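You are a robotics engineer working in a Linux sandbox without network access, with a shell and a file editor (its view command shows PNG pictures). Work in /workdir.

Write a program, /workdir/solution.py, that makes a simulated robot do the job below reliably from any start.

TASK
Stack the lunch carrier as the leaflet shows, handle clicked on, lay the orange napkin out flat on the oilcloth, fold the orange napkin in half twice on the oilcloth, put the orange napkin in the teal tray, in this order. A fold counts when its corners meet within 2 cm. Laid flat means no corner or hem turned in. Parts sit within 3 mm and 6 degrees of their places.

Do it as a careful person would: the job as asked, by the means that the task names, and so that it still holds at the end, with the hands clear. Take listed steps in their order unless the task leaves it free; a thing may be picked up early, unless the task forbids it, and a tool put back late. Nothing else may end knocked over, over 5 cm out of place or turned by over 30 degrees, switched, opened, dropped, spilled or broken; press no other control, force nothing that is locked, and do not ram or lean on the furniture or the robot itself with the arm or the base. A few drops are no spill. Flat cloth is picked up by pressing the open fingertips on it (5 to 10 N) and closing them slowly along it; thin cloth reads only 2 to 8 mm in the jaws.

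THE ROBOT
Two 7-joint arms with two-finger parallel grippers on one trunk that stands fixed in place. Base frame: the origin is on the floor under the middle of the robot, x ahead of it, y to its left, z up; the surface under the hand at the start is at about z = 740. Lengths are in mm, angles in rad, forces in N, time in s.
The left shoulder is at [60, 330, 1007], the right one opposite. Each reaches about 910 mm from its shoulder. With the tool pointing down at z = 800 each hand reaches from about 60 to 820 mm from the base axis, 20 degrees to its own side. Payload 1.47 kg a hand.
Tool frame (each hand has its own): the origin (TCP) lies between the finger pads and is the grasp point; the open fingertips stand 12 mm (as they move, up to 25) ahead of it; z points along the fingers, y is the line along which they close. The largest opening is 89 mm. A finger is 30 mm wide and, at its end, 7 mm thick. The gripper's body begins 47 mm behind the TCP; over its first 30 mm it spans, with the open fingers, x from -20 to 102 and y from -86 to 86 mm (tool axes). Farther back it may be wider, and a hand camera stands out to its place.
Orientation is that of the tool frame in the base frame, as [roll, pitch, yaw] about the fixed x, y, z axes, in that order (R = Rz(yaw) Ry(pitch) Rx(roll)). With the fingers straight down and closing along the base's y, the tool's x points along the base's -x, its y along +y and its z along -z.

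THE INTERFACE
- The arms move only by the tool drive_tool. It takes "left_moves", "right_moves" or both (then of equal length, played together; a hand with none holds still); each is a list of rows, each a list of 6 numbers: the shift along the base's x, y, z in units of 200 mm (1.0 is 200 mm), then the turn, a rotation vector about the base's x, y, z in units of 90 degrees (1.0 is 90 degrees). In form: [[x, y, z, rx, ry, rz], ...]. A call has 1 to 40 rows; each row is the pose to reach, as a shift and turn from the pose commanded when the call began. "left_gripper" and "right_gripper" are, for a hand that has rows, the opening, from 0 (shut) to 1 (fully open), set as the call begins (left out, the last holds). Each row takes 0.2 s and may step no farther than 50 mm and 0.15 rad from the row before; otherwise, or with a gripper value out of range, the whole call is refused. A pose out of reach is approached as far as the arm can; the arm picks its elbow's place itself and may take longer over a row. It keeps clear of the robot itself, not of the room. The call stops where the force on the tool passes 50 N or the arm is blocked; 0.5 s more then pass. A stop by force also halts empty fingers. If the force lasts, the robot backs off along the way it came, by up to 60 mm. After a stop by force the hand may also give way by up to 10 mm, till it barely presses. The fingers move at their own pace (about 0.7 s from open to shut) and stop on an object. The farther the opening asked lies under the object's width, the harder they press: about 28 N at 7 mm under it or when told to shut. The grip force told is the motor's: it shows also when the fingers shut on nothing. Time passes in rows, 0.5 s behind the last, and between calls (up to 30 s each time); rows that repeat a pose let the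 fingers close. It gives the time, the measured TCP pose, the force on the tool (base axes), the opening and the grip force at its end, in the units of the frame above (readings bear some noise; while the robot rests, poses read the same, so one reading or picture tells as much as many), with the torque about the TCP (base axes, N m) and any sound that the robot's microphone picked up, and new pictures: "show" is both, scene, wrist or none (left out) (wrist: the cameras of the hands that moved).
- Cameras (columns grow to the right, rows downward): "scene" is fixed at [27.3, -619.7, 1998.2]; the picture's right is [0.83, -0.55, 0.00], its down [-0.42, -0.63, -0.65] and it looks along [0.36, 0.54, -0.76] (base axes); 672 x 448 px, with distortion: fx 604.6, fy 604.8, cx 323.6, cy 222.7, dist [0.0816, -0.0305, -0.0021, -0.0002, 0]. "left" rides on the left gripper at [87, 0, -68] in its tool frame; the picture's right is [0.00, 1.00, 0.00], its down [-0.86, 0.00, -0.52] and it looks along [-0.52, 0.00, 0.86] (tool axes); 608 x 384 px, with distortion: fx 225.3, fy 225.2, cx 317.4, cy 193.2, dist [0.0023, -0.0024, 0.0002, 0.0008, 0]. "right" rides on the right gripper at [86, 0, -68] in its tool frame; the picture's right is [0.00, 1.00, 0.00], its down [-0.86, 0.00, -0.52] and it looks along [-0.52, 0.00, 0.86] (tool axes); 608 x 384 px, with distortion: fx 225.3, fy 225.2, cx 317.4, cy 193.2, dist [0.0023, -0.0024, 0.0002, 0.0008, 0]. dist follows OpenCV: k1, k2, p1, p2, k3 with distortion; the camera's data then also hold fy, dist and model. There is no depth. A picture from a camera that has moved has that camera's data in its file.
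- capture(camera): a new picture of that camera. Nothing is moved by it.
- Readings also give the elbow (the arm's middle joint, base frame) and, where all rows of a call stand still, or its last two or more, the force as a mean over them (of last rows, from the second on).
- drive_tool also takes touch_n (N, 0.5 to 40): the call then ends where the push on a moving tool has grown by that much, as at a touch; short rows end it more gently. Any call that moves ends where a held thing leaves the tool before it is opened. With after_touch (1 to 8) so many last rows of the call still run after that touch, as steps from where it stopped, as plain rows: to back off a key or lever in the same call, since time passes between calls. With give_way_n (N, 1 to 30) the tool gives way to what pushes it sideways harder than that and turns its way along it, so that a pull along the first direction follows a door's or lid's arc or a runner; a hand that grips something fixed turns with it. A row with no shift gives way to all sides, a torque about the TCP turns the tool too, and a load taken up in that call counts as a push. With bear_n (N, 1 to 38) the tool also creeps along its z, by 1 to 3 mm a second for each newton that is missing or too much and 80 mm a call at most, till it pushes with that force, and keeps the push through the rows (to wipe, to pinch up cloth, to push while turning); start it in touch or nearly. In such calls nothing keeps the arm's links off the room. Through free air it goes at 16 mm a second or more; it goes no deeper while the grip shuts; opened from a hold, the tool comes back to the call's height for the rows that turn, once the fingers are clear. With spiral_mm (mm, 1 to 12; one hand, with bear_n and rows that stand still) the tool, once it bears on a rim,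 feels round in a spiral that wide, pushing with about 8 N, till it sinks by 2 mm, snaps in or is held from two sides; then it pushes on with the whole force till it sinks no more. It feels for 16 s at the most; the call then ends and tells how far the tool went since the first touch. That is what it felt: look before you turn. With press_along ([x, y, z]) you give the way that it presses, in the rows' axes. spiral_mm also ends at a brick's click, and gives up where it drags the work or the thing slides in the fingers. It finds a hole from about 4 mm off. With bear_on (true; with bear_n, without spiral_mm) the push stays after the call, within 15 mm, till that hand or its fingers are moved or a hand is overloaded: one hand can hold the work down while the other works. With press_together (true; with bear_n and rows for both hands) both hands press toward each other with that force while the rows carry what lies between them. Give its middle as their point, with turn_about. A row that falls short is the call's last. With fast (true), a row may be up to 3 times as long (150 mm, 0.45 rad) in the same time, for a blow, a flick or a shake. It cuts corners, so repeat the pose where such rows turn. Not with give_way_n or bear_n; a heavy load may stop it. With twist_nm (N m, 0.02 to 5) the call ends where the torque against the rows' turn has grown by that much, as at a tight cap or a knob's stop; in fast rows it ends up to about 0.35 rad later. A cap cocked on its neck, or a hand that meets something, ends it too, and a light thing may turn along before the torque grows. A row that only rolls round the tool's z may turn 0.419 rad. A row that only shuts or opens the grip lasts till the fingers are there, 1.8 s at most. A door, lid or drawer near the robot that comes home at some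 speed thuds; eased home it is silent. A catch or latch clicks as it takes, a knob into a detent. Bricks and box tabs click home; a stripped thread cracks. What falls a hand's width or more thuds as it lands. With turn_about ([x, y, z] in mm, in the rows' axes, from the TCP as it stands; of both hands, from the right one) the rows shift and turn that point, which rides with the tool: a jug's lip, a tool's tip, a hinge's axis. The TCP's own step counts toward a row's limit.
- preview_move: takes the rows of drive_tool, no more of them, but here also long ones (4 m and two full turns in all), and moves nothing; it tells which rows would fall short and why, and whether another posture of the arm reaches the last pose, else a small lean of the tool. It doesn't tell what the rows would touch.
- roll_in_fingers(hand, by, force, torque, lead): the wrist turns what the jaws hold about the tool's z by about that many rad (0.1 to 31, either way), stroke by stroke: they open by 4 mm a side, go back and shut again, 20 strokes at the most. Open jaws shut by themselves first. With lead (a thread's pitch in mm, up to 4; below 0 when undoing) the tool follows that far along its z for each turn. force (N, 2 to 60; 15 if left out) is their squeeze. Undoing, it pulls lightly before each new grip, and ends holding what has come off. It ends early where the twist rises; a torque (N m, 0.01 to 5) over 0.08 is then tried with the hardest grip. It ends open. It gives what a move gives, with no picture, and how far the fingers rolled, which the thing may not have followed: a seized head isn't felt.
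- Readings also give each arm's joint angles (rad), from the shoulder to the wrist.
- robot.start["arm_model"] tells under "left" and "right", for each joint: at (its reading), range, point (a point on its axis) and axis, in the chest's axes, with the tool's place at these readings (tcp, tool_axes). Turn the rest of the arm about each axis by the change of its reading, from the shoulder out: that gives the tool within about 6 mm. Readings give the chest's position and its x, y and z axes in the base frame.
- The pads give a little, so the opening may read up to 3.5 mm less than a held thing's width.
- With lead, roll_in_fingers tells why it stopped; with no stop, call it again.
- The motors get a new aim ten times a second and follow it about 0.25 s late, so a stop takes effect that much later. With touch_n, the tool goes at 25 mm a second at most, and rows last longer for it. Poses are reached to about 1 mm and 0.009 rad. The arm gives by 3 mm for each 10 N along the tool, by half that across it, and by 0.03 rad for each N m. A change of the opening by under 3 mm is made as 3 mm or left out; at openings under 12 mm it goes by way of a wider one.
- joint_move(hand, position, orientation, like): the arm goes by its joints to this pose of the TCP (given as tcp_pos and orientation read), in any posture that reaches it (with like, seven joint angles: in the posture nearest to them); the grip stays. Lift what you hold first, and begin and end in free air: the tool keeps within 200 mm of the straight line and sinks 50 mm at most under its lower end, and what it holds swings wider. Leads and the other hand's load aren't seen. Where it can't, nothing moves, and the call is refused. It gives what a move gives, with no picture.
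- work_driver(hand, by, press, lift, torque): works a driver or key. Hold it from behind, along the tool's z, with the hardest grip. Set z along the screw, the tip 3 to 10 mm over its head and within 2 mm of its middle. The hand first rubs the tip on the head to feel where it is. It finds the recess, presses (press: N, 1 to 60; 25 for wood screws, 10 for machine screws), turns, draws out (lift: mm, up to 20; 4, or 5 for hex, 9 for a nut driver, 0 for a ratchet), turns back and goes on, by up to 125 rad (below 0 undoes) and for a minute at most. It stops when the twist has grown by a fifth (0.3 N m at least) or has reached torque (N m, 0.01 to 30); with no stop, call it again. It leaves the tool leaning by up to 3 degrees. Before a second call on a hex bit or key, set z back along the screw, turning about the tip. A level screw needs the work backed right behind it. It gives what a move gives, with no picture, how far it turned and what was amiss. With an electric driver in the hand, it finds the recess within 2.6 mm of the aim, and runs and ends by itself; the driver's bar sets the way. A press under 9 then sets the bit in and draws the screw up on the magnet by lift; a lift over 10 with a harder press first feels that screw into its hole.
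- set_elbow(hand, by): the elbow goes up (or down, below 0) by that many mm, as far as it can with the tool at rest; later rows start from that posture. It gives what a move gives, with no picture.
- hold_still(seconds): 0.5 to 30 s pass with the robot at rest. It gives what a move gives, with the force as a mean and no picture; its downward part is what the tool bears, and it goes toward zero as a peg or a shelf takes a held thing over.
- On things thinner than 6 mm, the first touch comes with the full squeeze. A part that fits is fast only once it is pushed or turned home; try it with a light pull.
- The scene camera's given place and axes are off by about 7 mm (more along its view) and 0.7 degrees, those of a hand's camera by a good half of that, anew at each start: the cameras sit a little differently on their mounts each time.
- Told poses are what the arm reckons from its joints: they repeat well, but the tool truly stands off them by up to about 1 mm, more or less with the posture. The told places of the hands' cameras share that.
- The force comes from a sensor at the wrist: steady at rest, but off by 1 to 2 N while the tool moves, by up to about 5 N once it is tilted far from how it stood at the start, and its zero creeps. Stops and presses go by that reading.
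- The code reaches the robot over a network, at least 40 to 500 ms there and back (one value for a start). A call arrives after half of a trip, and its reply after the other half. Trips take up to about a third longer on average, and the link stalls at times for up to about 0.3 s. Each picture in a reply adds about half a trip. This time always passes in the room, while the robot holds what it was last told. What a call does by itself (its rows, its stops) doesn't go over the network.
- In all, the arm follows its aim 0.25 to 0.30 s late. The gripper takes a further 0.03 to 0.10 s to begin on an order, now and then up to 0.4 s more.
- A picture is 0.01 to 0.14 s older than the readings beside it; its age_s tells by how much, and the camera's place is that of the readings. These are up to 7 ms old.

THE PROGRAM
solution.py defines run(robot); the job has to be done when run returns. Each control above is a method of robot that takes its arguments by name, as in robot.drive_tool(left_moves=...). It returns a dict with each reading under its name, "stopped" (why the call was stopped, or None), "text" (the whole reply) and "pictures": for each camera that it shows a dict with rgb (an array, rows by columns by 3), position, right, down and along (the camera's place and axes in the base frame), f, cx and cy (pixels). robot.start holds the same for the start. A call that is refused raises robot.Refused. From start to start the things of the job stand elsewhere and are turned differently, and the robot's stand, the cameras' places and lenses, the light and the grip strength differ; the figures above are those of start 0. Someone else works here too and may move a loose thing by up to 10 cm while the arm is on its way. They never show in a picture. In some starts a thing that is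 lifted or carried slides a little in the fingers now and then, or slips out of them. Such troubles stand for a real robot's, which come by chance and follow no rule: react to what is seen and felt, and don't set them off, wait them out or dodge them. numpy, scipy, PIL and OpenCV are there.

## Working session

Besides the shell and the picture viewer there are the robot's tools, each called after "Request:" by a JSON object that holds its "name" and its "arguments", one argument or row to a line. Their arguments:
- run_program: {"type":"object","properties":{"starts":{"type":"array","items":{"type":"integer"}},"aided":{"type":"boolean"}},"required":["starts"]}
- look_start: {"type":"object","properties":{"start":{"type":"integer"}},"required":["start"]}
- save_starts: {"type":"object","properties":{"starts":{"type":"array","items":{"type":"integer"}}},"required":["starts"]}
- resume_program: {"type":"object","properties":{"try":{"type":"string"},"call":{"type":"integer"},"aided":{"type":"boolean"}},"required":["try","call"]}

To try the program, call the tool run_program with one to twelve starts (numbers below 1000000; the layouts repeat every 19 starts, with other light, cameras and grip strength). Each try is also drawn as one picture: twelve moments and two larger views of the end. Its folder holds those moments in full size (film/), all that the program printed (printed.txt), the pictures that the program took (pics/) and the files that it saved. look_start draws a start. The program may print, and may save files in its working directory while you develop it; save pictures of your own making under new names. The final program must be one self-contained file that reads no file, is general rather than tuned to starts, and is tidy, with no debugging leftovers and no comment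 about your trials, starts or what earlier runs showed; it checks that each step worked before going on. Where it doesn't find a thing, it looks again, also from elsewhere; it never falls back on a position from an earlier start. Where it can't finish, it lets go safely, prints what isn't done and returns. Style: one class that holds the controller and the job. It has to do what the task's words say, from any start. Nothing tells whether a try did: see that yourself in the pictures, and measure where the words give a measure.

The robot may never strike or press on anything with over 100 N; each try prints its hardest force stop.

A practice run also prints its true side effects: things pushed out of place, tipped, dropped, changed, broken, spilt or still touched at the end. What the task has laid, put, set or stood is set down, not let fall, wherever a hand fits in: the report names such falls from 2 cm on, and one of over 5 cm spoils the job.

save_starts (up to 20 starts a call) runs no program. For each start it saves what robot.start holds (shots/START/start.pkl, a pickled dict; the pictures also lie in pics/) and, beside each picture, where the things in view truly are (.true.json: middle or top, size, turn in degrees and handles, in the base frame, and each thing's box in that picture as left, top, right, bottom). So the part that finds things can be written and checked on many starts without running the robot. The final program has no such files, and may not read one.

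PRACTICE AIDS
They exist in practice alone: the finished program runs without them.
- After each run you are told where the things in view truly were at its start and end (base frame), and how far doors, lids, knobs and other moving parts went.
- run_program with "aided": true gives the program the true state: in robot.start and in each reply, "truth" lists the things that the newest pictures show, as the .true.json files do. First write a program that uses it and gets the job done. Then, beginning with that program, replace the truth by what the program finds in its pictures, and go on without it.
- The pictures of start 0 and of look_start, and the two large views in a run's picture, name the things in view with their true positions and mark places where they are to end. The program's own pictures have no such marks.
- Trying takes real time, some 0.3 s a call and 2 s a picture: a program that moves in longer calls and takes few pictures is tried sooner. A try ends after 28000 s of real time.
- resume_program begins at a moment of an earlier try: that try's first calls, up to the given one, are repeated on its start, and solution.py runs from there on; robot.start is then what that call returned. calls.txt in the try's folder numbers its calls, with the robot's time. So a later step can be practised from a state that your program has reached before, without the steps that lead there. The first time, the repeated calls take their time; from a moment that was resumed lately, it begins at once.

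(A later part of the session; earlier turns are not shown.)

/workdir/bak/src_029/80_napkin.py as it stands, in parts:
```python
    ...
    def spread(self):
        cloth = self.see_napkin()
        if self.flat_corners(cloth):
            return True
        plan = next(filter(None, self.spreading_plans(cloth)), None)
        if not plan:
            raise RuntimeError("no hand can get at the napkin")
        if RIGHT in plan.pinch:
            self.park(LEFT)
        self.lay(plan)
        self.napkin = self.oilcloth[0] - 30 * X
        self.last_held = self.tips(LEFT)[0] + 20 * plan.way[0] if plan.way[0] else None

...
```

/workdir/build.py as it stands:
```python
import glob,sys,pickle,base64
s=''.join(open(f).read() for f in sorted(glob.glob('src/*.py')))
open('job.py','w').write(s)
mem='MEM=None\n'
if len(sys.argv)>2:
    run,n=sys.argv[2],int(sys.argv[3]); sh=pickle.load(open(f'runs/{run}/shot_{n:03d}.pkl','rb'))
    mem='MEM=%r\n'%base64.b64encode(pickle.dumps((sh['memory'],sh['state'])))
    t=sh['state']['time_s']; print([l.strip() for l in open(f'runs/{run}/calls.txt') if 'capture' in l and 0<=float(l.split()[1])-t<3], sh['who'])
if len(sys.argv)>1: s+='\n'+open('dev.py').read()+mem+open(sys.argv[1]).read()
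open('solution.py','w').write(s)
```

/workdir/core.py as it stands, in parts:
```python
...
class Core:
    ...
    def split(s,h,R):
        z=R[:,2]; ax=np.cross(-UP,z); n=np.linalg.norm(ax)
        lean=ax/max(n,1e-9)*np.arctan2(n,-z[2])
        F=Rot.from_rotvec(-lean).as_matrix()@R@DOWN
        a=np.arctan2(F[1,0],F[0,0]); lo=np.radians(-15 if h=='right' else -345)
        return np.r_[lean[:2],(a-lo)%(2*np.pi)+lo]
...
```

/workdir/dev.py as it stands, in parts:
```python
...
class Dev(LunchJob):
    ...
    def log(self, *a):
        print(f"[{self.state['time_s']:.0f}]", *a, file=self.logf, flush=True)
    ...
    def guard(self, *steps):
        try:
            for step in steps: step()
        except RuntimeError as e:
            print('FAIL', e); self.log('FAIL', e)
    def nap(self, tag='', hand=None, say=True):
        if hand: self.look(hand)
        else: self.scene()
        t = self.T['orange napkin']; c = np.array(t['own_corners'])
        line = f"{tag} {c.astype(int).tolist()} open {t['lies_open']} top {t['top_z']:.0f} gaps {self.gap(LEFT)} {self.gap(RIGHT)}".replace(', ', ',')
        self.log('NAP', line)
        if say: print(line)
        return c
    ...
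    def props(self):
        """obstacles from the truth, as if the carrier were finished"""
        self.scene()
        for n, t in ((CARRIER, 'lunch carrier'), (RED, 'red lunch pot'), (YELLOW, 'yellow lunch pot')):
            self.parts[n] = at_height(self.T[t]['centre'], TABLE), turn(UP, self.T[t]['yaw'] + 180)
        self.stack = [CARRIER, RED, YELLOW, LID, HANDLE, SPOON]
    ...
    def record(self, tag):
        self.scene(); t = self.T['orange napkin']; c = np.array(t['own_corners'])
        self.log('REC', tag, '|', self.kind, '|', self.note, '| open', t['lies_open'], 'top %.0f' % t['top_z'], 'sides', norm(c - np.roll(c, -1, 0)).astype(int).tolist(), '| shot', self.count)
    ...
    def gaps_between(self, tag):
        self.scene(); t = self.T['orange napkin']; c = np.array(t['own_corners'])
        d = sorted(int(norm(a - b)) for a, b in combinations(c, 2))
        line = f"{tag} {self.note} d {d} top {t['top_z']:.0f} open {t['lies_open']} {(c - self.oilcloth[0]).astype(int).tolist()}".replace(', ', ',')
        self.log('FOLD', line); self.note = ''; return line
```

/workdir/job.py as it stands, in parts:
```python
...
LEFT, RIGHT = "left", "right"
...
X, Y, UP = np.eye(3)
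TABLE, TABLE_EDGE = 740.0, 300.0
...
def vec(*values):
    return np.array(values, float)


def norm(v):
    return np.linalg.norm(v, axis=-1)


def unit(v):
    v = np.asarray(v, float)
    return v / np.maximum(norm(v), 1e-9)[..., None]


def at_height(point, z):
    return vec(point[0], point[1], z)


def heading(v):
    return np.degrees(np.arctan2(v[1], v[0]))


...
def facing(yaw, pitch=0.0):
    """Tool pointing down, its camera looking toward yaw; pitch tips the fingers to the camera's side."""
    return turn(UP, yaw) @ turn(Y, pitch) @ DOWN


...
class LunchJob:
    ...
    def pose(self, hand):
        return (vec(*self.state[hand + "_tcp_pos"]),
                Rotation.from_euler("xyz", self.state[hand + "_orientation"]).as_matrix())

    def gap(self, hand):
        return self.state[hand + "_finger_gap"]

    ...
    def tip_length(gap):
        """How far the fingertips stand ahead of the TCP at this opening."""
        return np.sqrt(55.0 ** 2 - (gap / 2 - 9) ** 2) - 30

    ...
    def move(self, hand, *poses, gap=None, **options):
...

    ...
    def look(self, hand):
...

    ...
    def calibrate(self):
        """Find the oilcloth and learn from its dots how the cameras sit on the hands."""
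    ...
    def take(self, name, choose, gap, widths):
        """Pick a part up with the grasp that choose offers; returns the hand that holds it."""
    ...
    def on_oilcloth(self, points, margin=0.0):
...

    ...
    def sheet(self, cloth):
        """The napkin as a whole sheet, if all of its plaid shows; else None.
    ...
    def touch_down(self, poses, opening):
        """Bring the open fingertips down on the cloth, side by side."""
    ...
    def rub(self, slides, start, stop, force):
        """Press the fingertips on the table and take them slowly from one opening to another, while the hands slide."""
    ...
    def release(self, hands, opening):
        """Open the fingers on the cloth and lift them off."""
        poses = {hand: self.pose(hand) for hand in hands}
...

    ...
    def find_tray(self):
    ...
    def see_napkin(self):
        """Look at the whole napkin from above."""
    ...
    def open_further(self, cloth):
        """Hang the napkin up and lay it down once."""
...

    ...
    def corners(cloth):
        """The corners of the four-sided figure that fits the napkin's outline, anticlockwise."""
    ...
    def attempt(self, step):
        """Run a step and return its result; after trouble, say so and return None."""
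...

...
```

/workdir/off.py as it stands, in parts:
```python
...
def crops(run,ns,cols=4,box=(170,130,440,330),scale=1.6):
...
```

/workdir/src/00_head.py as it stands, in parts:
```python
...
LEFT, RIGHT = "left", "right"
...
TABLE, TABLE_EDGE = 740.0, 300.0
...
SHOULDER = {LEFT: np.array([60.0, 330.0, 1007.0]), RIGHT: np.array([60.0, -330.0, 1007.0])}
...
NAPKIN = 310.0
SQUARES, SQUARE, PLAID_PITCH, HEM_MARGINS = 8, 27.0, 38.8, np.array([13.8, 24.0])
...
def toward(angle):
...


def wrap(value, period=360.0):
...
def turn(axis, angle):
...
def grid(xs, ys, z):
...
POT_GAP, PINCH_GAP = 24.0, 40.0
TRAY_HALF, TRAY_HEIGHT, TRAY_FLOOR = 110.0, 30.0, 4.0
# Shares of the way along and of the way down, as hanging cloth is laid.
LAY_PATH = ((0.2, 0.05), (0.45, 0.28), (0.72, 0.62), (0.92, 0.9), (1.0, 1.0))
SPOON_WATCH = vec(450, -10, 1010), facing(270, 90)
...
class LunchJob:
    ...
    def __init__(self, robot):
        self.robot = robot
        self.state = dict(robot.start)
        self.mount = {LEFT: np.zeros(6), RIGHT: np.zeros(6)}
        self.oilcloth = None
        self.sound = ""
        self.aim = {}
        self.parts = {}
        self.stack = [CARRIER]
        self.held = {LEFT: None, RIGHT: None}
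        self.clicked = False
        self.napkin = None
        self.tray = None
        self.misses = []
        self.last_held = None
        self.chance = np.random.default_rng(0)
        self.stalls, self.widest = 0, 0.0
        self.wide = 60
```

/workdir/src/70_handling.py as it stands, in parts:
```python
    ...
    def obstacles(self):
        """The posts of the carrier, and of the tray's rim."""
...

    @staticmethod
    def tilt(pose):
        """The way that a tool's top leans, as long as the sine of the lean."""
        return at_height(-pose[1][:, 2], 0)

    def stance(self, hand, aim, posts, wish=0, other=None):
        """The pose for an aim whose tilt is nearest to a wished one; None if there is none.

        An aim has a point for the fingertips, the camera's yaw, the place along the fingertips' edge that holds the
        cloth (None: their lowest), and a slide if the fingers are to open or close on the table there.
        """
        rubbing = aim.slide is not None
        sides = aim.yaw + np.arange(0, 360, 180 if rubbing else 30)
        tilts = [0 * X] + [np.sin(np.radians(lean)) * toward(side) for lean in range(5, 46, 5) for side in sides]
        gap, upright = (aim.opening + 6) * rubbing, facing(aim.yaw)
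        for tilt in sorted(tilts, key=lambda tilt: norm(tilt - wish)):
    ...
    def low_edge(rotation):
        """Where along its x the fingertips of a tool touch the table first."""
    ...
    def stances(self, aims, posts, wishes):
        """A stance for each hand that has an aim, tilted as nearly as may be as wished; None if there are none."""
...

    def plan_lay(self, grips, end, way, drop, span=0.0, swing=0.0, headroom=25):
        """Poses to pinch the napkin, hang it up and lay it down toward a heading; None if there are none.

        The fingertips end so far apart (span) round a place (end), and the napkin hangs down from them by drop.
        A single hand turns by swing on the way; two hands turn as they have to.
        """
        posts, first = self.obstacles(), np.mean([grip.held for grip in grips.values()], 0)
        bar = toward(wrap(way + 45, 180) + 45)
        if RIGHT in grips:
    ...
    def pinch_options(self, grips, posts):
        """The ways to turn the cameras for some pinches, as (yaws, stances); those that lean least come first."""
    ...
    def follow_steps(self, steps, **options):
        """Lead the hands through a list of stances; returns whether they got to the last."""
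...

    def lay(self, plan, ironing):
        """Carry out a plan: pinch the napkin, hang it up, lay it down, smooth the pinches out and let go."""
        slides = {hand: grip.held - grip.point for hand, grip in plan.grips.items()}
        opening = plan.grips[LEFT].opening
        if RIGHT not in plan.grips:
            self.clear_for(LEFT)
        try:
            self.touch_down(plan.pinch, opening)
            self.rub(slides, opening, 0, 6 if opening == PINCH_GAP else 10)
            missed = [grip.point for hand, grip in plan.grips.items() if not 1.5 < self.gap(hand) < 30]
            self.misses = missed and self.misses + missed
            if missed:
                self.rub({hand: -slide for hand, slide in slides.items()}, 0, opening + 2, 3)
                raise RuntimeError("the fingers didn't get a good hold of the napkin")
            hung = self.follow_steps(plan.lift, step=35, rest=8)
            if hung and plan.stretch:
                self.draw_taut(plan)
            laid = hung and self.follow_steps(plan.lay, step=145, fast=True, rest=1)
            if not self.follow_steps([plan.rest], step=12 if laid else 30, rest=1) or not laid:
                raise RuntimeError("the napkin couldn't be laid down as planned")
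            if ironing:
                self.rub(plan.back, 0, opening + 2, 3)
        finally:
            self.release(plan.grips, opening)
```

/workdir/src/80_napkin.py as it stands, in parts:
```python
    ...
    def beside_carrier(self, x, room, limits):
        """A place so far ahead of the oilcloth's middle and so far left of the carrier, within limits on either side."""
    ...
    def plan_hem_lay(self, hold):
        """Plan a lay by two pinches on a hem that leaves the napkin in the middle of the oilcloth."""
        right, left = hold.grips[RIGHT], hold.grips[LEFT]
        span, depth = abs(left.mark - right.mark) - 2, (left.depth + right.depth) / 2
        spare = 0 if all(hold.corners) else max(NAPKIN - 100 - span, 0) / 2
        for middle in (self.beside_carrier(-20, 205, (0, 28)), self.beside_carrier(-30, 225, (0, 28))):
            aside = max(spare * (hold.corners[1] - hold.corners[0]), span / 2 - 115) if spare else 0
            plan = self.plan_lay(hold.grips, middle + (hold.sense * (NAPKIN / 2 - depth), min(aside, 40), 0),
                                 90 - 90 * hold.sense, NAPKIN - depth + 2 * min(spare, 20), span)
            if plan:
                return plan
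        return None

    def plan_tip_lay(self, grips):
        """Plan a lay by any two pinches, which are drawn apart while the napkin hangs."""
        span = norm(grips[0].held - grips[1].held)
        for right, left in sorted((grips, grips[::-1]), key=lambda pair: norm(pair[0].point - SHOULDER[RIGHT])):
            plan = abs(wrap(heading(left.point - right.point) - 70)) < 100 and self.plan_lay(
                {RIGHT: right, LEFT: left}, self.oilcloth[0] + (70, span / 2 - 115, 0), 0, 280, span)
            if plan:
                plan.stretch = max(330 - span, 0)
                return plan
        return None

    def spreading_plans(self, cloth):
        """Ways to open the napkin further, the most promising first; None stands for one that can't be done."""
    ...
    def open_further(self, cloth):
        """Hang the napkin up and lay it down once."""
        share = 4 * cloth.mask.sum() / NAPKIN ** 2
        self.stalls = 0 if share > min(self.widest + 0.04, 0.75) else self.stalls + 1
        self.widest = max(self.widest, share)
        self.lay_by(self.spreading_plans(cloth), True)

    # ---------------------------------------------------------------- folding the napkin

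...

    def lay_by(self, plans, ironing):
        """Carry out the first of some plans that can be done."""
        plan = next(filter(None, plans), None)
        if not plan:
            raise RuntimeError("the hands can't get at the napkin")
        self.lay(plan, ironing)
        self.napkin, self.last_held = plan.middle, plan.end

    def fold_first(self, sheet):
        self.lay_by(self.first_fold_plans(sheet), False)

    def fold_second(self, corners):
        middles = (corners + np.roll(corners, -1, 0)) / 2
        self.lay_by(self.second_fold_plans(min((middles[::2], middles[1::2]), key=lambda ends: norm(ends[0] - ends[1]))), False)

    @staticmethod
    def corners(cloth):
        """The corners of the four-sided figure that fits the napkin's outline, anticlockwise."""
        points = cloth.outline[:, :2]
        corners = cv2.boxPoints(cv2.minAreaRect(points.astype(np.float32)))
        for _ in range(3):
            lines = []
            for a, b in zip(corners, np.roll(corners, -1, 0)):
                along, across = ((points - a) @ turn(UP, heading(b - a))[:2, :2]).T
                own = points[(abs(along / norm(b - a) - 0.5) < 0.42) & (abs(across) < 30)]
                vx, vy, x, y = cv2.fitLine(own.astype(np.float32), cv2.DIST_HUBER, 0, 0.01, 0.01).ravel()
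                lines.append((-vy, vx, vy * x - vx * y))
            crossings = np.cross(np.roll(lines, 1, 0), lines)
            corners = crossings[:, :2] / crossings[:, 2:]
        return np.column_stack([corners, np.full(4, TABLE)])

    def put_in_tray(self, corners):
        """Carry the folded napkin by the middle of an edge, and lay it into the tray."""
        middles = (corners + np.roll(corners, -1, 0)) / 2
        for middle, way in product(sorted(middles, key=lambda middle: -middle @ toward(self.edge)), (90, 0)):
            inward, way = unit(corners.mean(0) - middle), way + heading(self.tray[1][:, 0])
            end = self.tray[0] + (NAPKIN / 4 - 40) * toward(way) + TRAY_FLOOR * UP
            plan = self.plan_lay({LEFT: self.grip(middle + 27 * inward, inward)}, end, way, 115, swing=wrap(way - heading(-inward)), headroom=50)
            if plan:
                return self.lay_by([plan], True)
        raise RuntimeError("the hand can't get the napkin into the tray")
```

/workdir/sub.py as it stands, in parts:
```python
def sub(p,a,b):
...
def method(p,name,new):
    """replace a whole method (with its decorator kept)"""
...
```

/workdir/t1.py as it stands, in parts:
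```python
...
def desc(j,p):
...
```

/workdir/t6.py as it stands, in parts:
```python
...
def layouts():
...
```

View /workdir/tmp/a.png

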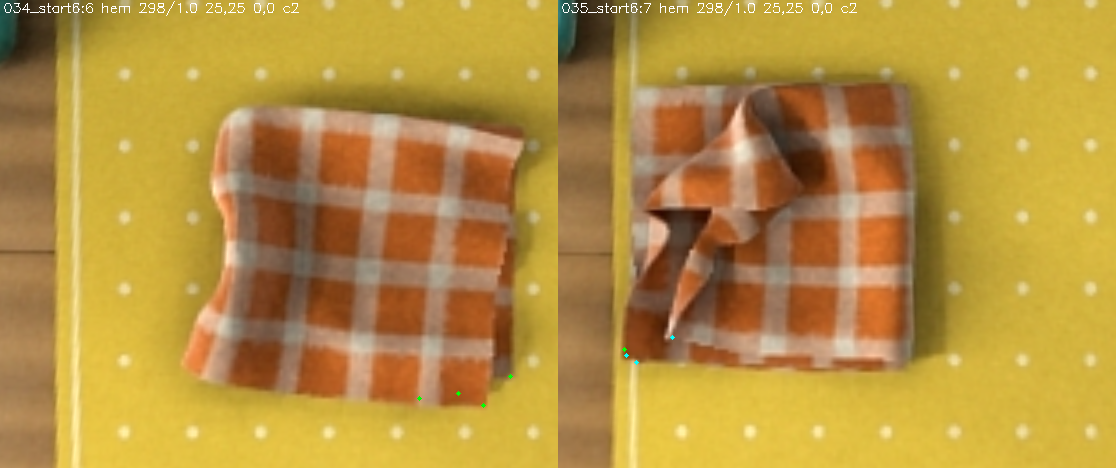

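```bash
cd /workdir && cat > exp.py <<'EOF'

def run(robot):
    j=Dev(robot); O=j.oilcloth[0]
    def main():
        c=j.see_napkin(); k=j.corners(c); j.note=''
        m=(k+np.roll(k,-1,0))/2; a,b=sorted(max((m[::2],m[1::2]),key=lambda e:norm(e[0]-e[1])),key=lambda p:p[1]); along=unit(b-a)
        W=60; V=28; R=facing(heading(along)+90); P=lambda p,z=0,R=R:(at_height(p,TABLE+z)-j.tip_length(0)*R[:,2],R)
        p=k.mean(0)+V*np.cross(along,UP)
        j.touch_down({LEFT:P(p)},W); j.rub({LEFT:0*X},W,0,8); j.look(LEFT); print(j.gaps_between('pinch'))
        R2=facing(90); y=O[1]+V
        j.move(LEFT,P(p,190),step=25,rest=2); j.look(LEFT); print(j.gaps_between('up'),j.gap(LEFT))
        j.move(LEFT,P(vec(262,y,0),190,R2),step=30,rest=2); j.move(LEFT,P(vec(262,y,0),25,R2),step=30,rest=3); j.look(LEFT); print(j.gaps_between('hang'),j.gap(LEFT))
        j.move(LEFT,P(vec(400,y,0),14,R2),step=20); j.look(LEFT)
        j.move(LEFT,P(vec(500,y,0),6,R2),step=20,rest=1); j.look(LEFT); print(j.gaps_between('end'),j.gap(LEFT))
        j.release([LEFT],40)
        print(j.gaps_between('f2')); j.napkin=vec(450,O[1],TABLE)
        c=j.see_napkin(); k=j.corners(c); print(norm(k-np.roll(k,1,0)))
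    j.guard(main)
EOF
python build.py exp.py 029_start6 2
```

```text
['221 366.2 s capture'] see_napkin/look_down/look_at
```

Request:
{"name": "resume_program", "arguments": {
  "try": "029_start6",
  "call": 221,
  "aided": true
}}

```text
start 6: the program ran to its end; ended at 409 s after 31 calls; force stops 0; side effects: none; picture: runs/036_start6/film.png
truly, at the start (base frame, mm): lunch carrier middle [548.0, -13.0, 835.0], turned -88.0 degrees; red lunch pot middle [391.0, -13.0, 767.0], turned -91.0 degrees; yellow lunch pot middle [700.0, -21.0, 767.0], turned -85.0 degrees; carrier lid middle [385.0, -178.0, 754.0], turned -93.0 degrees; lunch spoon middle [677.0, -214.0, 746.0], turned 94.0 degrees; carrier handle middle [663.0, -146.0, 755.0], turned 8.0 degrees; orange napkin middle [472.0, 577.0, 762.0], its own corners [[507.0, 579.0, 741.0], [477.0, 460.0, 741.0], [522.0, 566.0, 766.0], [403.0, 708.0, 754.0]], 20% lying open; oilcloth top [540.0, 270.0, 740.0], turned -90.0 degrees; lunch tray top [690.0, 590.0, 744.0], turned -90.0 degrees; red stave middle [568.0, -317.0, 814.0], turned -90.0 degrees; blue stave middle [614.0, -317.0, 814.0], turned -90.0 degrees
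truly, at the end (base frame, mm): lunch carrier middle [548.0, -13.0, 835.0], turned -88.0 degrees; red lunch pot middle [391.0, -13.0, 767.0], turned -91.0 degrees; yellow lunch pot middle [700.0, -21.0, 767.0], turned -85.0 degrees; carrier lid middle [385.0, -178.0, 754.0], turned -93.0 degrees; lunch spoon middle [677.0, -214.0, 746.0], turned 94.0 degrees; carrier handle middle [663.0, -146.0, 755.0], turned 8.0 degrees; orange napkin middle [437.0, 299.0, 745.0], its own corners [[339.0, 335.0, 741.0], [340.0, 319.0, 741.0], [341.0, 335.0, 746.0], [336.0, 331.0, 741.0]], 25% lying open; oilcloth top [540.0, 270.0, 740.0], turned -90.0 degrees; lunch tray top [690.0, 590.0, 744.0], turned -90.0 degrees; white stave middle [568.0, -473.0, 814.0], turned -90.0 degrees; blue stave middle [568.0, -395.0, 814.0], turned -90.0 degrees; tension hoop middle [444.0, -383.0, 748.0], turned -60.0 degrees; white stave middle [614.0, -395.0, 814.0], turned -90.0 degrees; red stave middle [568.0, -317.0, 814.0], turned -90.0 degrees; blue stave middle [614.0, -317.0, 814.0], turned -90.0 degrees; red stave middle [660.0, -395.0, 814.0], turned -90.0 degrees
pinch  l4.0/0 d [1,11,275,276,283,284] top 766 open 0.41 [[-97,159,1],[-104,151,4],[-102,-124,1],[-101,-123,1]]
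up  d [9,10,21,24,29,32] top 947 open 0.1 [[-60,24,21],[-54,29,28],[-51,-2,29],[-50,5,24]] 3.6
hang  d [8,13,16,20,23,25] top 787 open 0.1 [[-265,74,-138],[-258,60,-133],[-283,66,-131],[-278,71,-136]] 3.1
end  d [5,7,9,12,15,16] top 770 open 0.23 [[-199,65,1],[-198,49,1],[-195,63,7],[-202,61,1]] 3.6
f2  d [5,5,8,12,16,16] top 768 open 0.25 [[-200,65,1],[-199,49,1],[-198,65,6],[-203,61,1]]
[158.6 154.5 152.6 143.1]
```

```bash
cd /workdir && python -c "
from off import *
crops('036_start6',range(1,7),cols=3,box=(110,20,520,330),scale=1.05)
"
```

```text
(no output)
```

View /workdir/tmp/a.png

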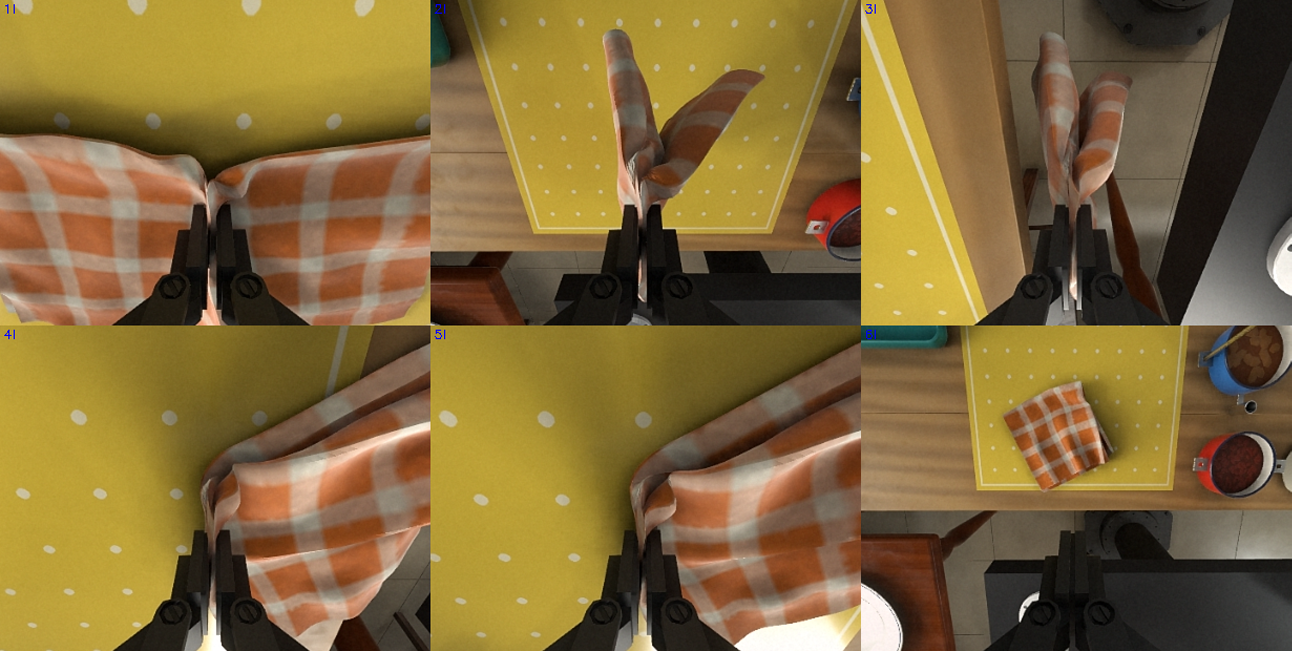

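```bash
cd /workdir && cp -r src bak/src_036 && cat sub.py && sed -n 1,212p src/20_camera.py | grep -n "def " ; grep -n "def \|notice" src/40_parts.py; sed -n '/def notice/,/^$/p' src/40_parts.py; sed -n '/def look_at/,/^$/p;/def top_view/,/^$/p;/def calibrate/,/^$/p;/def hand_model/,/^$/p' src/20_camera.py; cat t6.py t7.py | cut -c1-200
```

```text
def sub(p,a,b):
    p='/workdir/src/'+p; s=open(p).read(); assert s.count(a)==1,(p,s.count(a),a); open(p,'w').write(s.replace(a,b))
def method(p,name,new):
    """replace a whole method (with its decorator kept)"""
    import re
    p='/workdir/src/'+p; s=open(p).read(); i=s.index(f'    def {name}(')
    m=re.search(r'\n\n(    (def |@|# --)|\Z)|\n\Z',s[i:]); j=i+m.start()
    open(p,'w').write(s[:i]+new.strip('\n')+s[j:])
3:    def make_view(self, hand, picture):
13:    def look(self, hand):
16:    def lookout(self, hand, target, height, rotation):
21:    def look_at(self, hand, target, height, rotation, **options):
26:    def project(view, points):
37:    def rays(view, pixels):
41:    def on_level(self, view, pixels, z):
46:    def pick(image, pixels):
53:    def colours(self, view, points):
58:    def gripper_boxes(self, gap):
70:    def hand_model(self, gap):
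75:    def beside_fingers(self, view):
85:    def tints(colours):
90:    def top_view(self, view, z):
96:    def blobs(mask, least):
104:    def yellow(self, colours):
108:    def find_dots(self, view):
123:    def camera_from_dots(self, view):
145:                def misfit(change):
156:    def solve_mounts(self, sightings):
158:        def lattice(view, seen, mount):
161:        def mounts(x):
164:        def misfit(x):
187:    def calibrate(self):
3:    def tiers(self):
6:    def carrier_edges(self):
16:    def shape_of(self, name):
22:    def past_load(self, view):
34:    def ring_mean(feature, inner, outer):
41:    def peaks(spots, score, least):
45:    def spot_rim(self, view, name, foot):
63:    def spot_lid(self, view, foot=TABLE):
79:    def spot_pot(self, view, name):
83:    def spot_carrier(self, view):
103:    def strips(self, view, z, matches, length):
117:    def spot_handle(self, view):
119:        def reddish(red, blue):
137:    def spot_spoon(self, view):
148:    def lying(pose):
153:    def socket_mark(self, view, pose, body_height):
158:    def spot(self, name, view):
166:    def track(self, name, view, least=0.58):
175:    def notice(self, name, view):
181:    def glance(self, name, hand, places):
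187:    def around(self, name):
191:    def search(self, name, hand=RIGHT):
    def notice(self, name, view):
        """Note a part's new place if a picture happens to show that it has been moved."""
        known = self.parts[name]
        if self.spot(name, view) and norm(self.parts[name][0] - known[0]) < 5:
            self.parts[name] = known

    def look_at(self, hand, target, height, rotation, **options):
        self.travel(hand, self.lookout(hand, target, height, rotation), **options)
        return self.look(hand)

    def hand_model(self, gap):
        """Boxes round the gripper and its camera, and points all through them."""
        boxes = self.gripper_boxes(gap) + [((70, 103), (-16, 16), (-88, -47)), ((30, 90), (-12, 12), (-130, -80))]
        return np.array(boxes), np.vstack([box_corners(*(np.linspace(*span, 4) for span in box)) for box in boxes])

    def top_view(self, view, z):
        """A level over the table as a grid of spots 2 mm apart, their colours and which of them are in view."""
        spots = grid(np.arange(280, 900, 2), np.arange(-460, 800, 2), z)
        return (spots, *self.colours(view, spots))

    def calibrate(self):
        """Find the oilcloth and learn from its dots how the cameras sit on the hands."""
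        self.move_both({hand: [(at_height(self.pose(hand)[0], SAFE_HEIGHT + 30), facing(180))] for hand in OTHER},
                       {hand: 0 for hand in OTHER})
        for target in (vec(540, 300, TABLE), vec(540, 100, TABLE), vec(540, 520, TABLE)):
            spots, colours, seen = self.top_view(self.look_at(LEFT, target, 1060, facing(180, 20)), TABLE)
            cloth = self.blobs(self.yellow(colours) & seen, 10000)
            if cloth:
                break
        else:
            raise RuntimeError("the oilcloth wasn't found")
        middle, sightings = spots[cloth[0]].mean(0), []
        for hand, views in CALIBRATION_VIEWS.items():
            for x, y, yaw, pitch in views:
                view = self.look_at(hand, middle + (x, y, 0), SAFE_HEIGHT, facing(yaw, pitch))
                seen = self.camera_from_dots(view)
                if seen:
                    sightings.append((view, *seen))
                if sum(sighting[0].hand == hand for sighting in sightings) == 3:
                    break
            if hand == LEFT:
                self.park(hand)
        if {sighting[0].hand for sighting in sightings} != {LEFT, RIGHT}:
            raise RuntimeError("the oilcloth's dots couldn't be made out")
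        self.solve_mounts(sightings)

from fk import *
import json,sys
def layouts():
    for k in range(19):
        f=glob.glob(f'shots/{k}/pics/*scene*true.json')[0]; T={t['name']:t for t in json.load(open(f))['things']}
        j=J(); O=vec(*T['oilcloth']['top']); c=T['lunch carrier']; j.oilcloth=O,np.eye(3); j.tray=O+(150,320,0),np.eye(3)
        j.parts[CARRIER]=at_height(c['centre'],TABLE),turn(UP,c['yaw']+180); j.stack=[CARRIER,RED,YELLOW,LID,HANDLE,SPOON]
        yield k,j
def arm(j,hand,pose):
    w=j.wrist(hand,pose); back=unit(SHOULDER[hand]-w); out=unit(np.cross(back,pose[1][:,2]))*np.sign(SHOULDER[hand][1])
    return np.vstack([pose[0]-np.outer((150,200,247),pose[1][:,2]), w+np.outer(np.arange(0,300,40),back), w+62*out+np.outer((0,45,90,130),back)])
if __name__=='__main__':
  for k,j in layouts():
    O=j.oilcloth[0]; posts=j.obstacles(); row=[]
    for x,y in ((105,-160),(105,-130),(105,-100),(120,-160),(120,-130),(120,-100)):
        res=[]
        for sides in ((180,),range(120,300,15)):
            best=(-99,0,0)
            for lean in range(0,46,5):
                for side in sides:
                    pose=j.tips_at(O+(x,y,3),turn(toward(side+90),lean)@facing(180))
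                    if j.spare_reach(RIGHT,pose)>6: best=max(best,(min(int(j.room(arm(j,RIGHT,pose),posts)),70),-lean,side))
            res.append(f'{best[0]}/{-best[1]}'+(f'/{best[2]}' if len(sides)>1 else ''))
        row.append(' '.join(res).ljust(18))
    print(k,int(O[1]),*row)
from t1 import *
for k,j in layouts():
    O=j.oilcloth[0]; out=[]
    j.lay=lambda p,i: out.append(p)
    t=time.time()
    if k not in (0,1,6,7,8,9,11,12,13,16): continue
    for ang in (0,):
        g=grid(np.arange(8)*38.8-135.8+5,np.arange(8)*38.8-135.8+5,0)@turn(UP,ang).T+j.beside_carrier(-20,205,(0,28))
        j.fold_first(SimpleNamespace(middles=g,margins=vec(13.8,13.8,24,24))); p=out[-1]
        a,b=p.rest[RIGHT],p.rest[LEFT]; a,b=[apply(q,24.3*UP) for q in (a,b)]; bar=heading(b-a); mid=at_height((a+b)/2,TABLE)-69.5*toward(bar-90)
        s=f'{k} f1 {desc(j,p)} bar {bar:.0f} {(mid-O)[:2].astype(int)}'
        c=apply((mid,turn(UP,bar)),vec((-155,-78,0),(155,-78,0),(155,78,0),(-155,78,0)))
        try: j.fold_second(c); s+=' f2 '+desc(j,out[-1])
        except RuntimeError as e: s+=str(e)
        j.edge=0; j.put_in_tray(O+vec((-158,-128,0),(-2,-128,0),(-2,28,0),(-158,28,0))); s+=' T '+desc(j,out[-1])
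        print(s.replace('  ',' '),'%.1fs'%(time.time()-t))
```

```bash
cd /workdir && cat > e1.py <<'EOF'
from sub import *
sub('70_handling.py','    def plan_lay(self,','''    @staticmethod
    def lay_paths(end, way, drop):
        """Paths for the fingertips, from where the napkin hangs free to just short of their end.

        With no heading to lay it toward, it is let down before the table and drawn over the edge, which keeps it taut.
        """
        top = drop + HEADROOM
        if way is None:
            brink = vec(TABLE_EDGE - 60, end[1], TABLE + 25)
            return [[*np.linspace(at_height(brink, TABLE + top), brink, 3), *np.linspace(brink, end + (-20, 0, 14), 5)[1:]]]
        return [[end - (20 + (1 - along) * (drop * (1 + spare / 3) - 20)) * toward(way)
                 + (top - (along + spare * (down - along)) * (top - 16)) * UP for along, down in LAY_PATH]
                for spare in (1, 0.6, 0.2)]

    def plan_lay(self,''')
method('70_handling.py','plan_lay','''
    def plan_lay(self, grips, end, way, drop, span=0.0, swing=0.0):
        """Poses to pinch the napkin, hang it up and lay it down toward a heading; None if there are none.

        The fingertips end so far apart (span) round a place (end), and the napkin hangs down from them by drop.
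        A single hand turns by swing on the way; two hands turn till they stand side by side.
        """
        posts, first = self.obstacles(), np.mean([grip.held for grip in grips.values()], 0)
        if RIGHT in grips:
            swing = wrap(90 - heading(grips[LEFT].held - first))
        offsets = {LEFT: span / 2 * Y, RIGHT: -span / 2 * Y}
        back = {hand: turn(UP, swing) @ (grip.point - grip.held) for hand, grip in grips.items()}

        def aims(middle, share=1, slides=None):
            return {hand: SimpleNamespace(point=middle + turn(UP, (share - 1) * swing) @ offsets[hand], edge=edges[hand],
                                          yaw=yaws[hand] + share * swing, slide=slides and slides[hand],
                                          opening=grip.opening) for hand, grip in grips.items()}

        def between(start, stop, route):
            """Stances for steps of (middle, share of the swing), which tilt over from one stance to another."""
            found = []
            for step, share in zip(route, np.linspace(0, 1, len(route))):
                found.append(self.stances(aims(*step), posts, {
                    hand: (1 - share) * self.tilt(start[hand]) + share * self.tilt(stop[hand]) for hand in grips}))
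                if not found[-1]:
                    return None
            return found

        for yaws, pinch in self.pinch_options(grips, posts):
            edges = {hand: self.low_edge(pose[1]) for hand, pose in pinch.items()}
            rest = None
            for path in self.lay_paths(end, way, drop):
                rise = [(first + (path[0] - first) * (share, share, min(0.5 + 2 * share, 1)), share)
                        for share in np.linspace(0, 1, 3 + int(abs(swing) / 30))]
                fall = [(point, 1) for point in path]
                twists = [[(aim.yaw - heading(aim.point - SHOULDER[hand])) % 360 for hand, aim in aims(*step).items()]
                          for step in rise + fall]
                if abs(np.diff(twists, axis=0)).max() > 180:
                    continue
                rest = rest or self.stances(aims(end + 5 * UP, slides=back), posts,
                                            {hand: self.tilt(pinch[hand]) / 2 for hand in grips})
                if not rest:
                    break
                hang = self.stances(aims(path[0]), posts, {hand: self.tilt(rest[hand]) / 2 for hand in grips})
                lay = hang and between(hang, rest, fall)
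                lift = lay and between(pinch, hang, rise)
                if lift:
                    return SimpleNamespace(grips=grips, pinch=pinch, lift=lift, lay=lay[1:], rest=rest, back=back, stretch=0,
                                           end=end, middle=end - min(drop / 2, 140) * toward(way or 0),
                                           pace=dict(step=30) if way is None else dict(step=145, fast=True))
        return None
''')
sub('70_handling.py','self.follow_steps(plan.lay, step=145, fast=True, rest=1)','self.follow_steps(plan.lay, rest=1, **plan.pace)')
sub('70_handling.py','6 if opening == PINCH_GAP else 10','6 if opening == PINCH_GAP else 8')
sub('00_head.py','LAY_PATH = ((0.2,','HEADROOM = 35.0\nLAY_PATH = ((0, 0), (0.2,')
sub('00_head.py','        self.wide = 60\n','        self.wide, self.aside, self.by_edge, self.tray_gap, self.tray_slow = 60, 28, True, 56, False\n')
sub('80_napkin.py','90 - 90 * hold.sense, NAPKIN','(None if self.by_edge else 0) if hold.sense > 0 else 180, NAPKIN')
sub('80_napkin.py','(70, span / 2 - 115, 0), 0, 280, span)','(70, span / 2 - 115, 0), None if self.by_edge else 0, 280, span)')
s=open('src/80_napkin.py').read(); i=s.index('    # ---------------------------------------------------------------- folding')
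s=s[:i]+'''    def lay_by(self, plans, ironing):
        """Carry out the first of some plans that can be done."""
        plan = next(filter(None, plans), None)
        if not plan:
            raise RuntimeError("the hands can't get at the napkin")
        self.lay(plan, ironing)
        self.napkin, self.last_held = plan.middle, plan.end

    # ---------------------------------------------------------------- folding the napkin

    def fold_first(self, sheet):
        """Lift the flat napkin by the ends of its middle line, and lay it down double."""
        lines = []
        for axis in (0, 1):
            share = 0.5 + (sheet.margins[axis] - sheet.margins[axis + 2]) / 2 / PLAID_PITCH
            line = (1 - share) * sheet.middles.take(3, axis) + share * sheet.middles.take(4, axis)
            lines.append([line[0] + sheet.margins[3 - axis] * unit(line[0] - line[2]),
                          line[-1] + sheet.margins[1 - axis] * unit(line[-1] - line[-3])])
        right, left = sorted(max(lines, key=lambda ends: abs(ends[0] - ends[1])[1]), key=lambda end: end[1])
        along = unit(left - right)
        plans = (self.plan_lay({RIGHT: self.grip(right + inset * along, np.cross(UP, along), sliding=False),
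                                LEFT: self.grip(left - inset * along, np.cross(UP, along), sliding=False)},
                               self.beside_carrier(x, 215, (0, 25)), None, NAPKIN / 2, norm(left - right) - 2 * inset - 2)
                 for inset in (22, 40, 60) for x in (30, -20))
        self.lay_by(plans, False)

    def fold_second(self, corners):
        """Lift the half-folded napkin by its middle, near the fold so that both layers come, and lay it down double."""
        middles = (corners + np.roll(corners, -1, 0)) / 2
        right, left = sorted(max((middles[::2], middles[1::2]), key=lambda ends: norm(ends[0] - ends[1])), key=lambda end: end[1])
        along = unit(left - right)
        grip = self.grip(corners.mean(0) + self.aside * np.cross(along, UP), along, self.wide, False)
        self.lay_by((self.plan_lay({LEFT: grip}, self.oilcloth[0] + (40, y, 0), None, 190, swing=-heading(along))
                     for y in (20, 50)), False)

'''+s[s.index('    @staticmethod\n    def corners'):s.index('    def put_in_tray')]+'''    def put_in_tray(self, corners):
        """Carry the folded napkin by its four corners together, and lay it along a diagonal of the tray."""
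        corner = max(corners, key=lambda corner: corner @ toward(150))
        inward = unit(corners.mean(0) - corner)
        grip = self.grip(corner + (self.tray_gap / 2 - 6) * inward, inward, self.tray_gap)
        ways = heading(self.tray[1][:, 0]) + vec(135, 225, -45, 45)
        plan = next(filter(None, (self.plan_lay({LEFT: grip}, self.tray[0] + (NAPKIN / 8 ** 0.5 - self.tray_gap + 6) * toward(way) + TRAY_FLOOR * UP,
                                   way, 170, swing=wrap(way - heading(-inward))) for way in ways)), None)
        if plan and self.tray_slow:
            plan.pace = dict(step=25)
        self.lay_by([plan], False)
'''
open('src/80_napkin.py','w').write(s)
EOF
python e1.py; cat t1.py | head -30; cat > t7.py <<'EOF'
from t1 import *
for k,j in layouts():
    O=j.oilcloth[0]; out=[]
    j.lay=lambda p,i: out.append(p)
    t=time.time()
    if k not in (0,1,6,7,8,9,11,12,13,16): continue
    for ang in (0,):
        g=grid(np.arange(8)*38.8-135.8+5,np.arange(8)*38.8-135.8+5,0)@turn(UP,ang).T+j.beside_carrier(-20,205,(0,28))
        j.fold_first(SimpleNamespace(middles=g,margins=vec(13.8,13.8,24,24))); p=out[-1]
        s=f'{k} f1 {desc(j,p)} {(p.end-O)[:2].astype(int)}'
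        c=p.end-57*X+vec((-78,-155,0),(78,-155,0),(78,155,0),(-78,155,0))
        try: j.fold_second(c); s+=' f2 '+desc(j,out[-1])
        except RuntimeError as e: s+=str(e)
        c=out[-1].end-63*X+vec((-78,-78,0),(78,-78,0),(78,78,0),(-78,78,0))@turn(UP,28).T
        j.put_in_tray(c); s+=' T '+desc(j,out[-1])+str((out[-1].end-j.tray[0]).astype(int))
        print(s.replace('  ',' '),'%.1fs'%(time.time()-t))
EOF
python t7.py
```

```text
from t6 import *
import time
def Lx(r,n):
    j,v=L(r,n); j.stalls=0; j.widest=0; j.last_held=None; j.misses=[]; return j,v
def desc(j,p):
    f=lambda st:'/'.join(f"{h[0]}{np.degrees(np.arcsin(norm(j.tilt(q)))):.0f}" for h,q in sorted(st.items()))
    mid=lambda st:np.mean([q[0] for q in st.values()],0)-j.oilcloth[0]
    return f"pinch {f(p.pinch)} hang {f(p.lift[-1])} {mid(p.lift[-1]).astype(int)} rest {f(p.rest)} {mid(p.rest).astype(int)}"
if __name__=='__main__':
  for r in sys.argv[1:]:
    for n in shots(r,'see_napkin'):
        j,v=Lx(r,n); c=j.cloth_in(v)
        if not c or not c.whole: continue
        t=time.time(); s=j.sheet(c); p=next(filter(None,j.spreading_plans(c)),None)
        print(r[9:],n,int(c.mask.sum()*400/310**2),s and round(s.flaw,1),'%.1fs'%(time.time()-t),j.kind,p and desc(j,p))Traceback (most recent call last):
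  File "/workdir/t7.py", line 15, in <module>
    j.put_in_tray(c); s+=' T '+desc(j,out[-1])+str((out[-1].end-j.tray[0]).astype(int))
    ~~~~~~~~~~~~~^^^
  File "/workdir/job.py", line 1820, in put_in_tray
    self.lay_by([plan], False)
    ~~~~~~~~~~~^^^^^^^^^^^^^^^
  File "/workdir/job.py", line 1763, in lay_by
    raise RuntimeError("the hands can't get at the napkin")
RuntimeError: the hands can't get at the napkin
```

```bash
cd /workdir && cat > e1.py <<'EOF'
from sub import *
sub('70_handling.py','span=0.0, swing=0.0):','span=0.0, swing=0.0, ironing=True):')
sub('70_handling.py','''side by side.
        """
        posts, first''','''side by side.
        Ironing is to open the fingers on the cloth at the end, which strokes the pinches out.
        """
        posts, first''')
sub('70_handling.py','back = {hand: turn(UP, swing) @','back = {hand: ironing * turn(UP, swing) @')
sub('70_handling.py','''slide=slides and slides[hand],
                                          opening=grip.opening) for hand, grip in grips.items()}''','''slide=slides and slides[hand],
                                          opening=PINCH_GAP) for hand in grips}''')
sub('70_handling.py','back=back, stretch=0,','back=ironing and back, stretch=0,')
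sub('70_handling.py','def lay(self, plan, ironing):','def lay(self, plan):')
sub('70_handling.py','''            if ironing:
                self.rub(plan.back, 0, opening + 2, 3)''','''            opening = PINCH_GAP
            if plan.back:
                self.rub(plan.back, 0, opening + 2, 3)''')
sub('80_napkin.py','self.lay_by(self.spreading_plans(cloth), True)','self.lay_by(self.spreading_plans(cloth))')
sub('80_napkin.py','def lay_by(self, plans, ironing):','def lay_by(self, plans):')
sub('80_napkin.py','self.lay(plan, ironing)','self.lay(plan)')
sub('80_napkin.py','- 2 * inset - 2)','- 2 * inset - 2,\n                               ironing=False)')
sub('80_napkin.py','self.lay_by(plans, False)','self.lay_by(plans)')
sub('80_napkin.py','''self.lay_by((self.plan_lay({LEFT: grip}, self.oilcloth[0] + (40, y, 0), None, 190, swing=-heading(along))
                     for y in (20, 50)), False)''','''self.lay_by(self.plan_lay({LEFT: grip}, self.oilcloth[0] + (40, y, 0), None, 190, swing=-heading(along), ironing=False)
                    for y in (20, 50))''')
sub('80_napkin.py','heading(-inward))) for way','heading(-inward)), ironing=False) for way')
sub('80_napkin.py','self.lay_by([plan], False)','self.lay_by([plan])')
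EOF
python e1.py; sed -i 's/lambda p,i:/lambda p:/' t7.py; python t7.py; sed -n '/def gripper_boxes/,/^$/p' src/20_camera.py
```

```text
0 f1 pinch l0/r0 hang l5/r0 [-299  20 214] rest l0/r0 [30 21 29] [30 21] f2 pinch l0 hang l10 [-296  22 250] rest l0 [40 20 29] T pinch l0 hang l20 [260 204 234] rest l0 [107 362 33][-42 42  4] 0.2s
1 f1 pinch l0/r0 hang l5/r5 [-299  5 215] rest l0/r5 [30 5 29] [30 6] f2 pinch l0 hang l10 [-296  22 250] rest l0 [40 20 29] T pinch l0 hang l20 [260 199 235] rest l0 [107 362 33][-42 42  4] 0.2s
6 f1 pinch l0/r0 hang l5/r0 [-299  14 214] rest l0/r0 [30 14 29] [30 14] f2 pinch l0 hang l10 [-296  22 250] rest l0 [40 20 29] T pinch l0 hang l20 [260 204 234] rest l0 [107 362 33][-42 42  4] 0.2s
7 f1 pinch l0/r0 hang l10/r0 [-298  1 214] rest l0/r0 [30 0 29] [30 0] f2 pinch l0 hang l5 [-298  18 249] rest l0 [40 20 29] T pinch l0 hang l15 [262 200 235] rest l0 [107 362 33][-42 42  4] 0.2s
8 f1 pinch l0/r0 hang l10/r0 [-348  1 214] rest l0/r0 [30 0 29] [30 0] f2 pinch l0 hang l5 [-348  18 249] rest l0 [40 20 29] T pinch l0 hang l30 [256 205 233] rest l0 [107 362 33][-42 42  4] 0.2s
9 f1 pinch l0/r0 hang l5/r0 [-299  24 214] rest l0/r0 [-20 25 29] [-20 25] f2 pinch l0 hang l10 [-296  22 250] rest l0 [40 20 29] T pinch l0 hang l20 [260 199 235] rest l0 [107 362 33][-42 42  4] 0.2s
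11 f1 pinch l0/r0 hang l5/r0 [-298  25 214] rest l0/r0 [30 25 29] [30 25] f2 pinch l0 hang l5 [-298  18 249] rest l0 [40 20 29] T pinch l0 hang l15 [262 200 235] rest l0 [107 362 33][-42 42  4] 0.2s
12 f1 pinch l0/r0 hang l5/r5 [-299  0 215] rest l0/r5 [30 0 29] [30 0] f2 pinch l0 hang l10 [-296  22 250] rest l0 [40 20 29] T pinch l0 hang l20 [260 199 235] rest l0 [107 362 33][-42 42  4] 0.2s
13 f1 pinch l0/r0 hang l5/r0 [-299  24 214] rest l0/r0 [30 25 29] [30 25] f2 pinch l0 hang l10 [-296  22 250] rest l0 [40 20 29] T pinch l0 hang l20 [260 204 234] rest l0 [107 362 33][-42 42  4] 0.2s
16 f1 pinch l0/r10 hang l5/r5 [-298  21 214] rest l0/r15 [-20 23 30] [-20 25] f2 pinch l0 hang l5 [-298  18 249] rest l0 [40 20 29] T pinch l0 hang l15 [262 200 235] rest l0 [107 362 33][-42 42  4] 0.2s
    def gripper_boxes(self, gap):
        """Rough boxes round the fingers and their links, as (x, y, z) ranges in the tool frame."""
        tip, inner = self.tip_length(gap), gap / 2
        boxes = [((-45, 45), (-55, 55), (-240, -88))]
        for side in (1, -1):
            boxes += [((-16, 16), (side * inner, side * (inner + 8)), (tip - 22, tip)),
                      ((-16, 16), (side * inner, side * (inner + 14)), (tip - 45, tip - 22)),
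                      ((-20, 20), (side * (inner - 4), side * (inner + 24)), (tip - 62, tip - 45)),
                      ((-20, 20), (0, side * (inner + 42)), (-88, tip - 62))]
        return boxes
```

```bash
cd /workdir && cat > exp.py <<'EOF'

def run(robot):
    j=Dev(robot); j.loud=False
    rng=np.random.default_rng(int(abs(robot.start['left_tcp_pos'][0]*1000+robot.start['right_tcp_pos'][1]*77)))
    j.calibrate(); j.props(); j.find_tray(); out=[]; n=0
    def worst(k):
        c=np.array(j.T['orange napkin']['own_corners']); return sorted(norm(a-b) for a,b in combinations(c,2))[k]
    def fold(tag,step,k):
        j.note=''; j.attempt(step); j.kind=tag; j.gaps_between(tag); out.append(f'{tag.split()[0]}:{worst(k):.0f}')
        c=j.see_napkin(); q=j.corners(c); j.log('QUAD',norm(q-np.roll(q,1,0)),'shot',j.count-1); return q,worst(k)
    def cycle():
        nonlocal n
        c=j.see_napkin(); s=j.sheet(c)
        if s: j.log('SHEET',s.flaw,j.on_oilcloth(c.outline,-5).all(),'shot',j.count-1)
        if not (s and s.flaw<6.5 and j.on_oilcloth(c.outline,-5).all()):
            j.note=''; j.by_edge=rng.random()<0.75; j.attempt(lambda:j.open_further(c)); n+=1; j.record(f'{n}{"e" if j.by_edge else "a"}'); return
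        out.append(f'flat@{n}'); n=0
        q,e=fold('f1',lambda:j.fold_first(s),1)
        if e>35: return
        j.aside,j.wide=[(28,60),(42,60),(14,66),(34,46)][rng.integers(4)]
        q,e=fold(f'f2 {j.aside},{j.wide}',lambda:j.fold_second(q),5)
        if e>45: return
        j.tray_slow=rng.random()<0.5
        fold(f'tray slow{j.tray_slow:d}',lambda:j.put_in_tray(q),5)
    while j.state['time_s']<800:
        try: cycle()
        except Exception as e:
            j.log('CRASH',traceback.format_exc()); out.append('crash '+repr(e)[:50]); break
    print(*out,n)
EOF
python build.py exp.py
```

```text
(no output)
```

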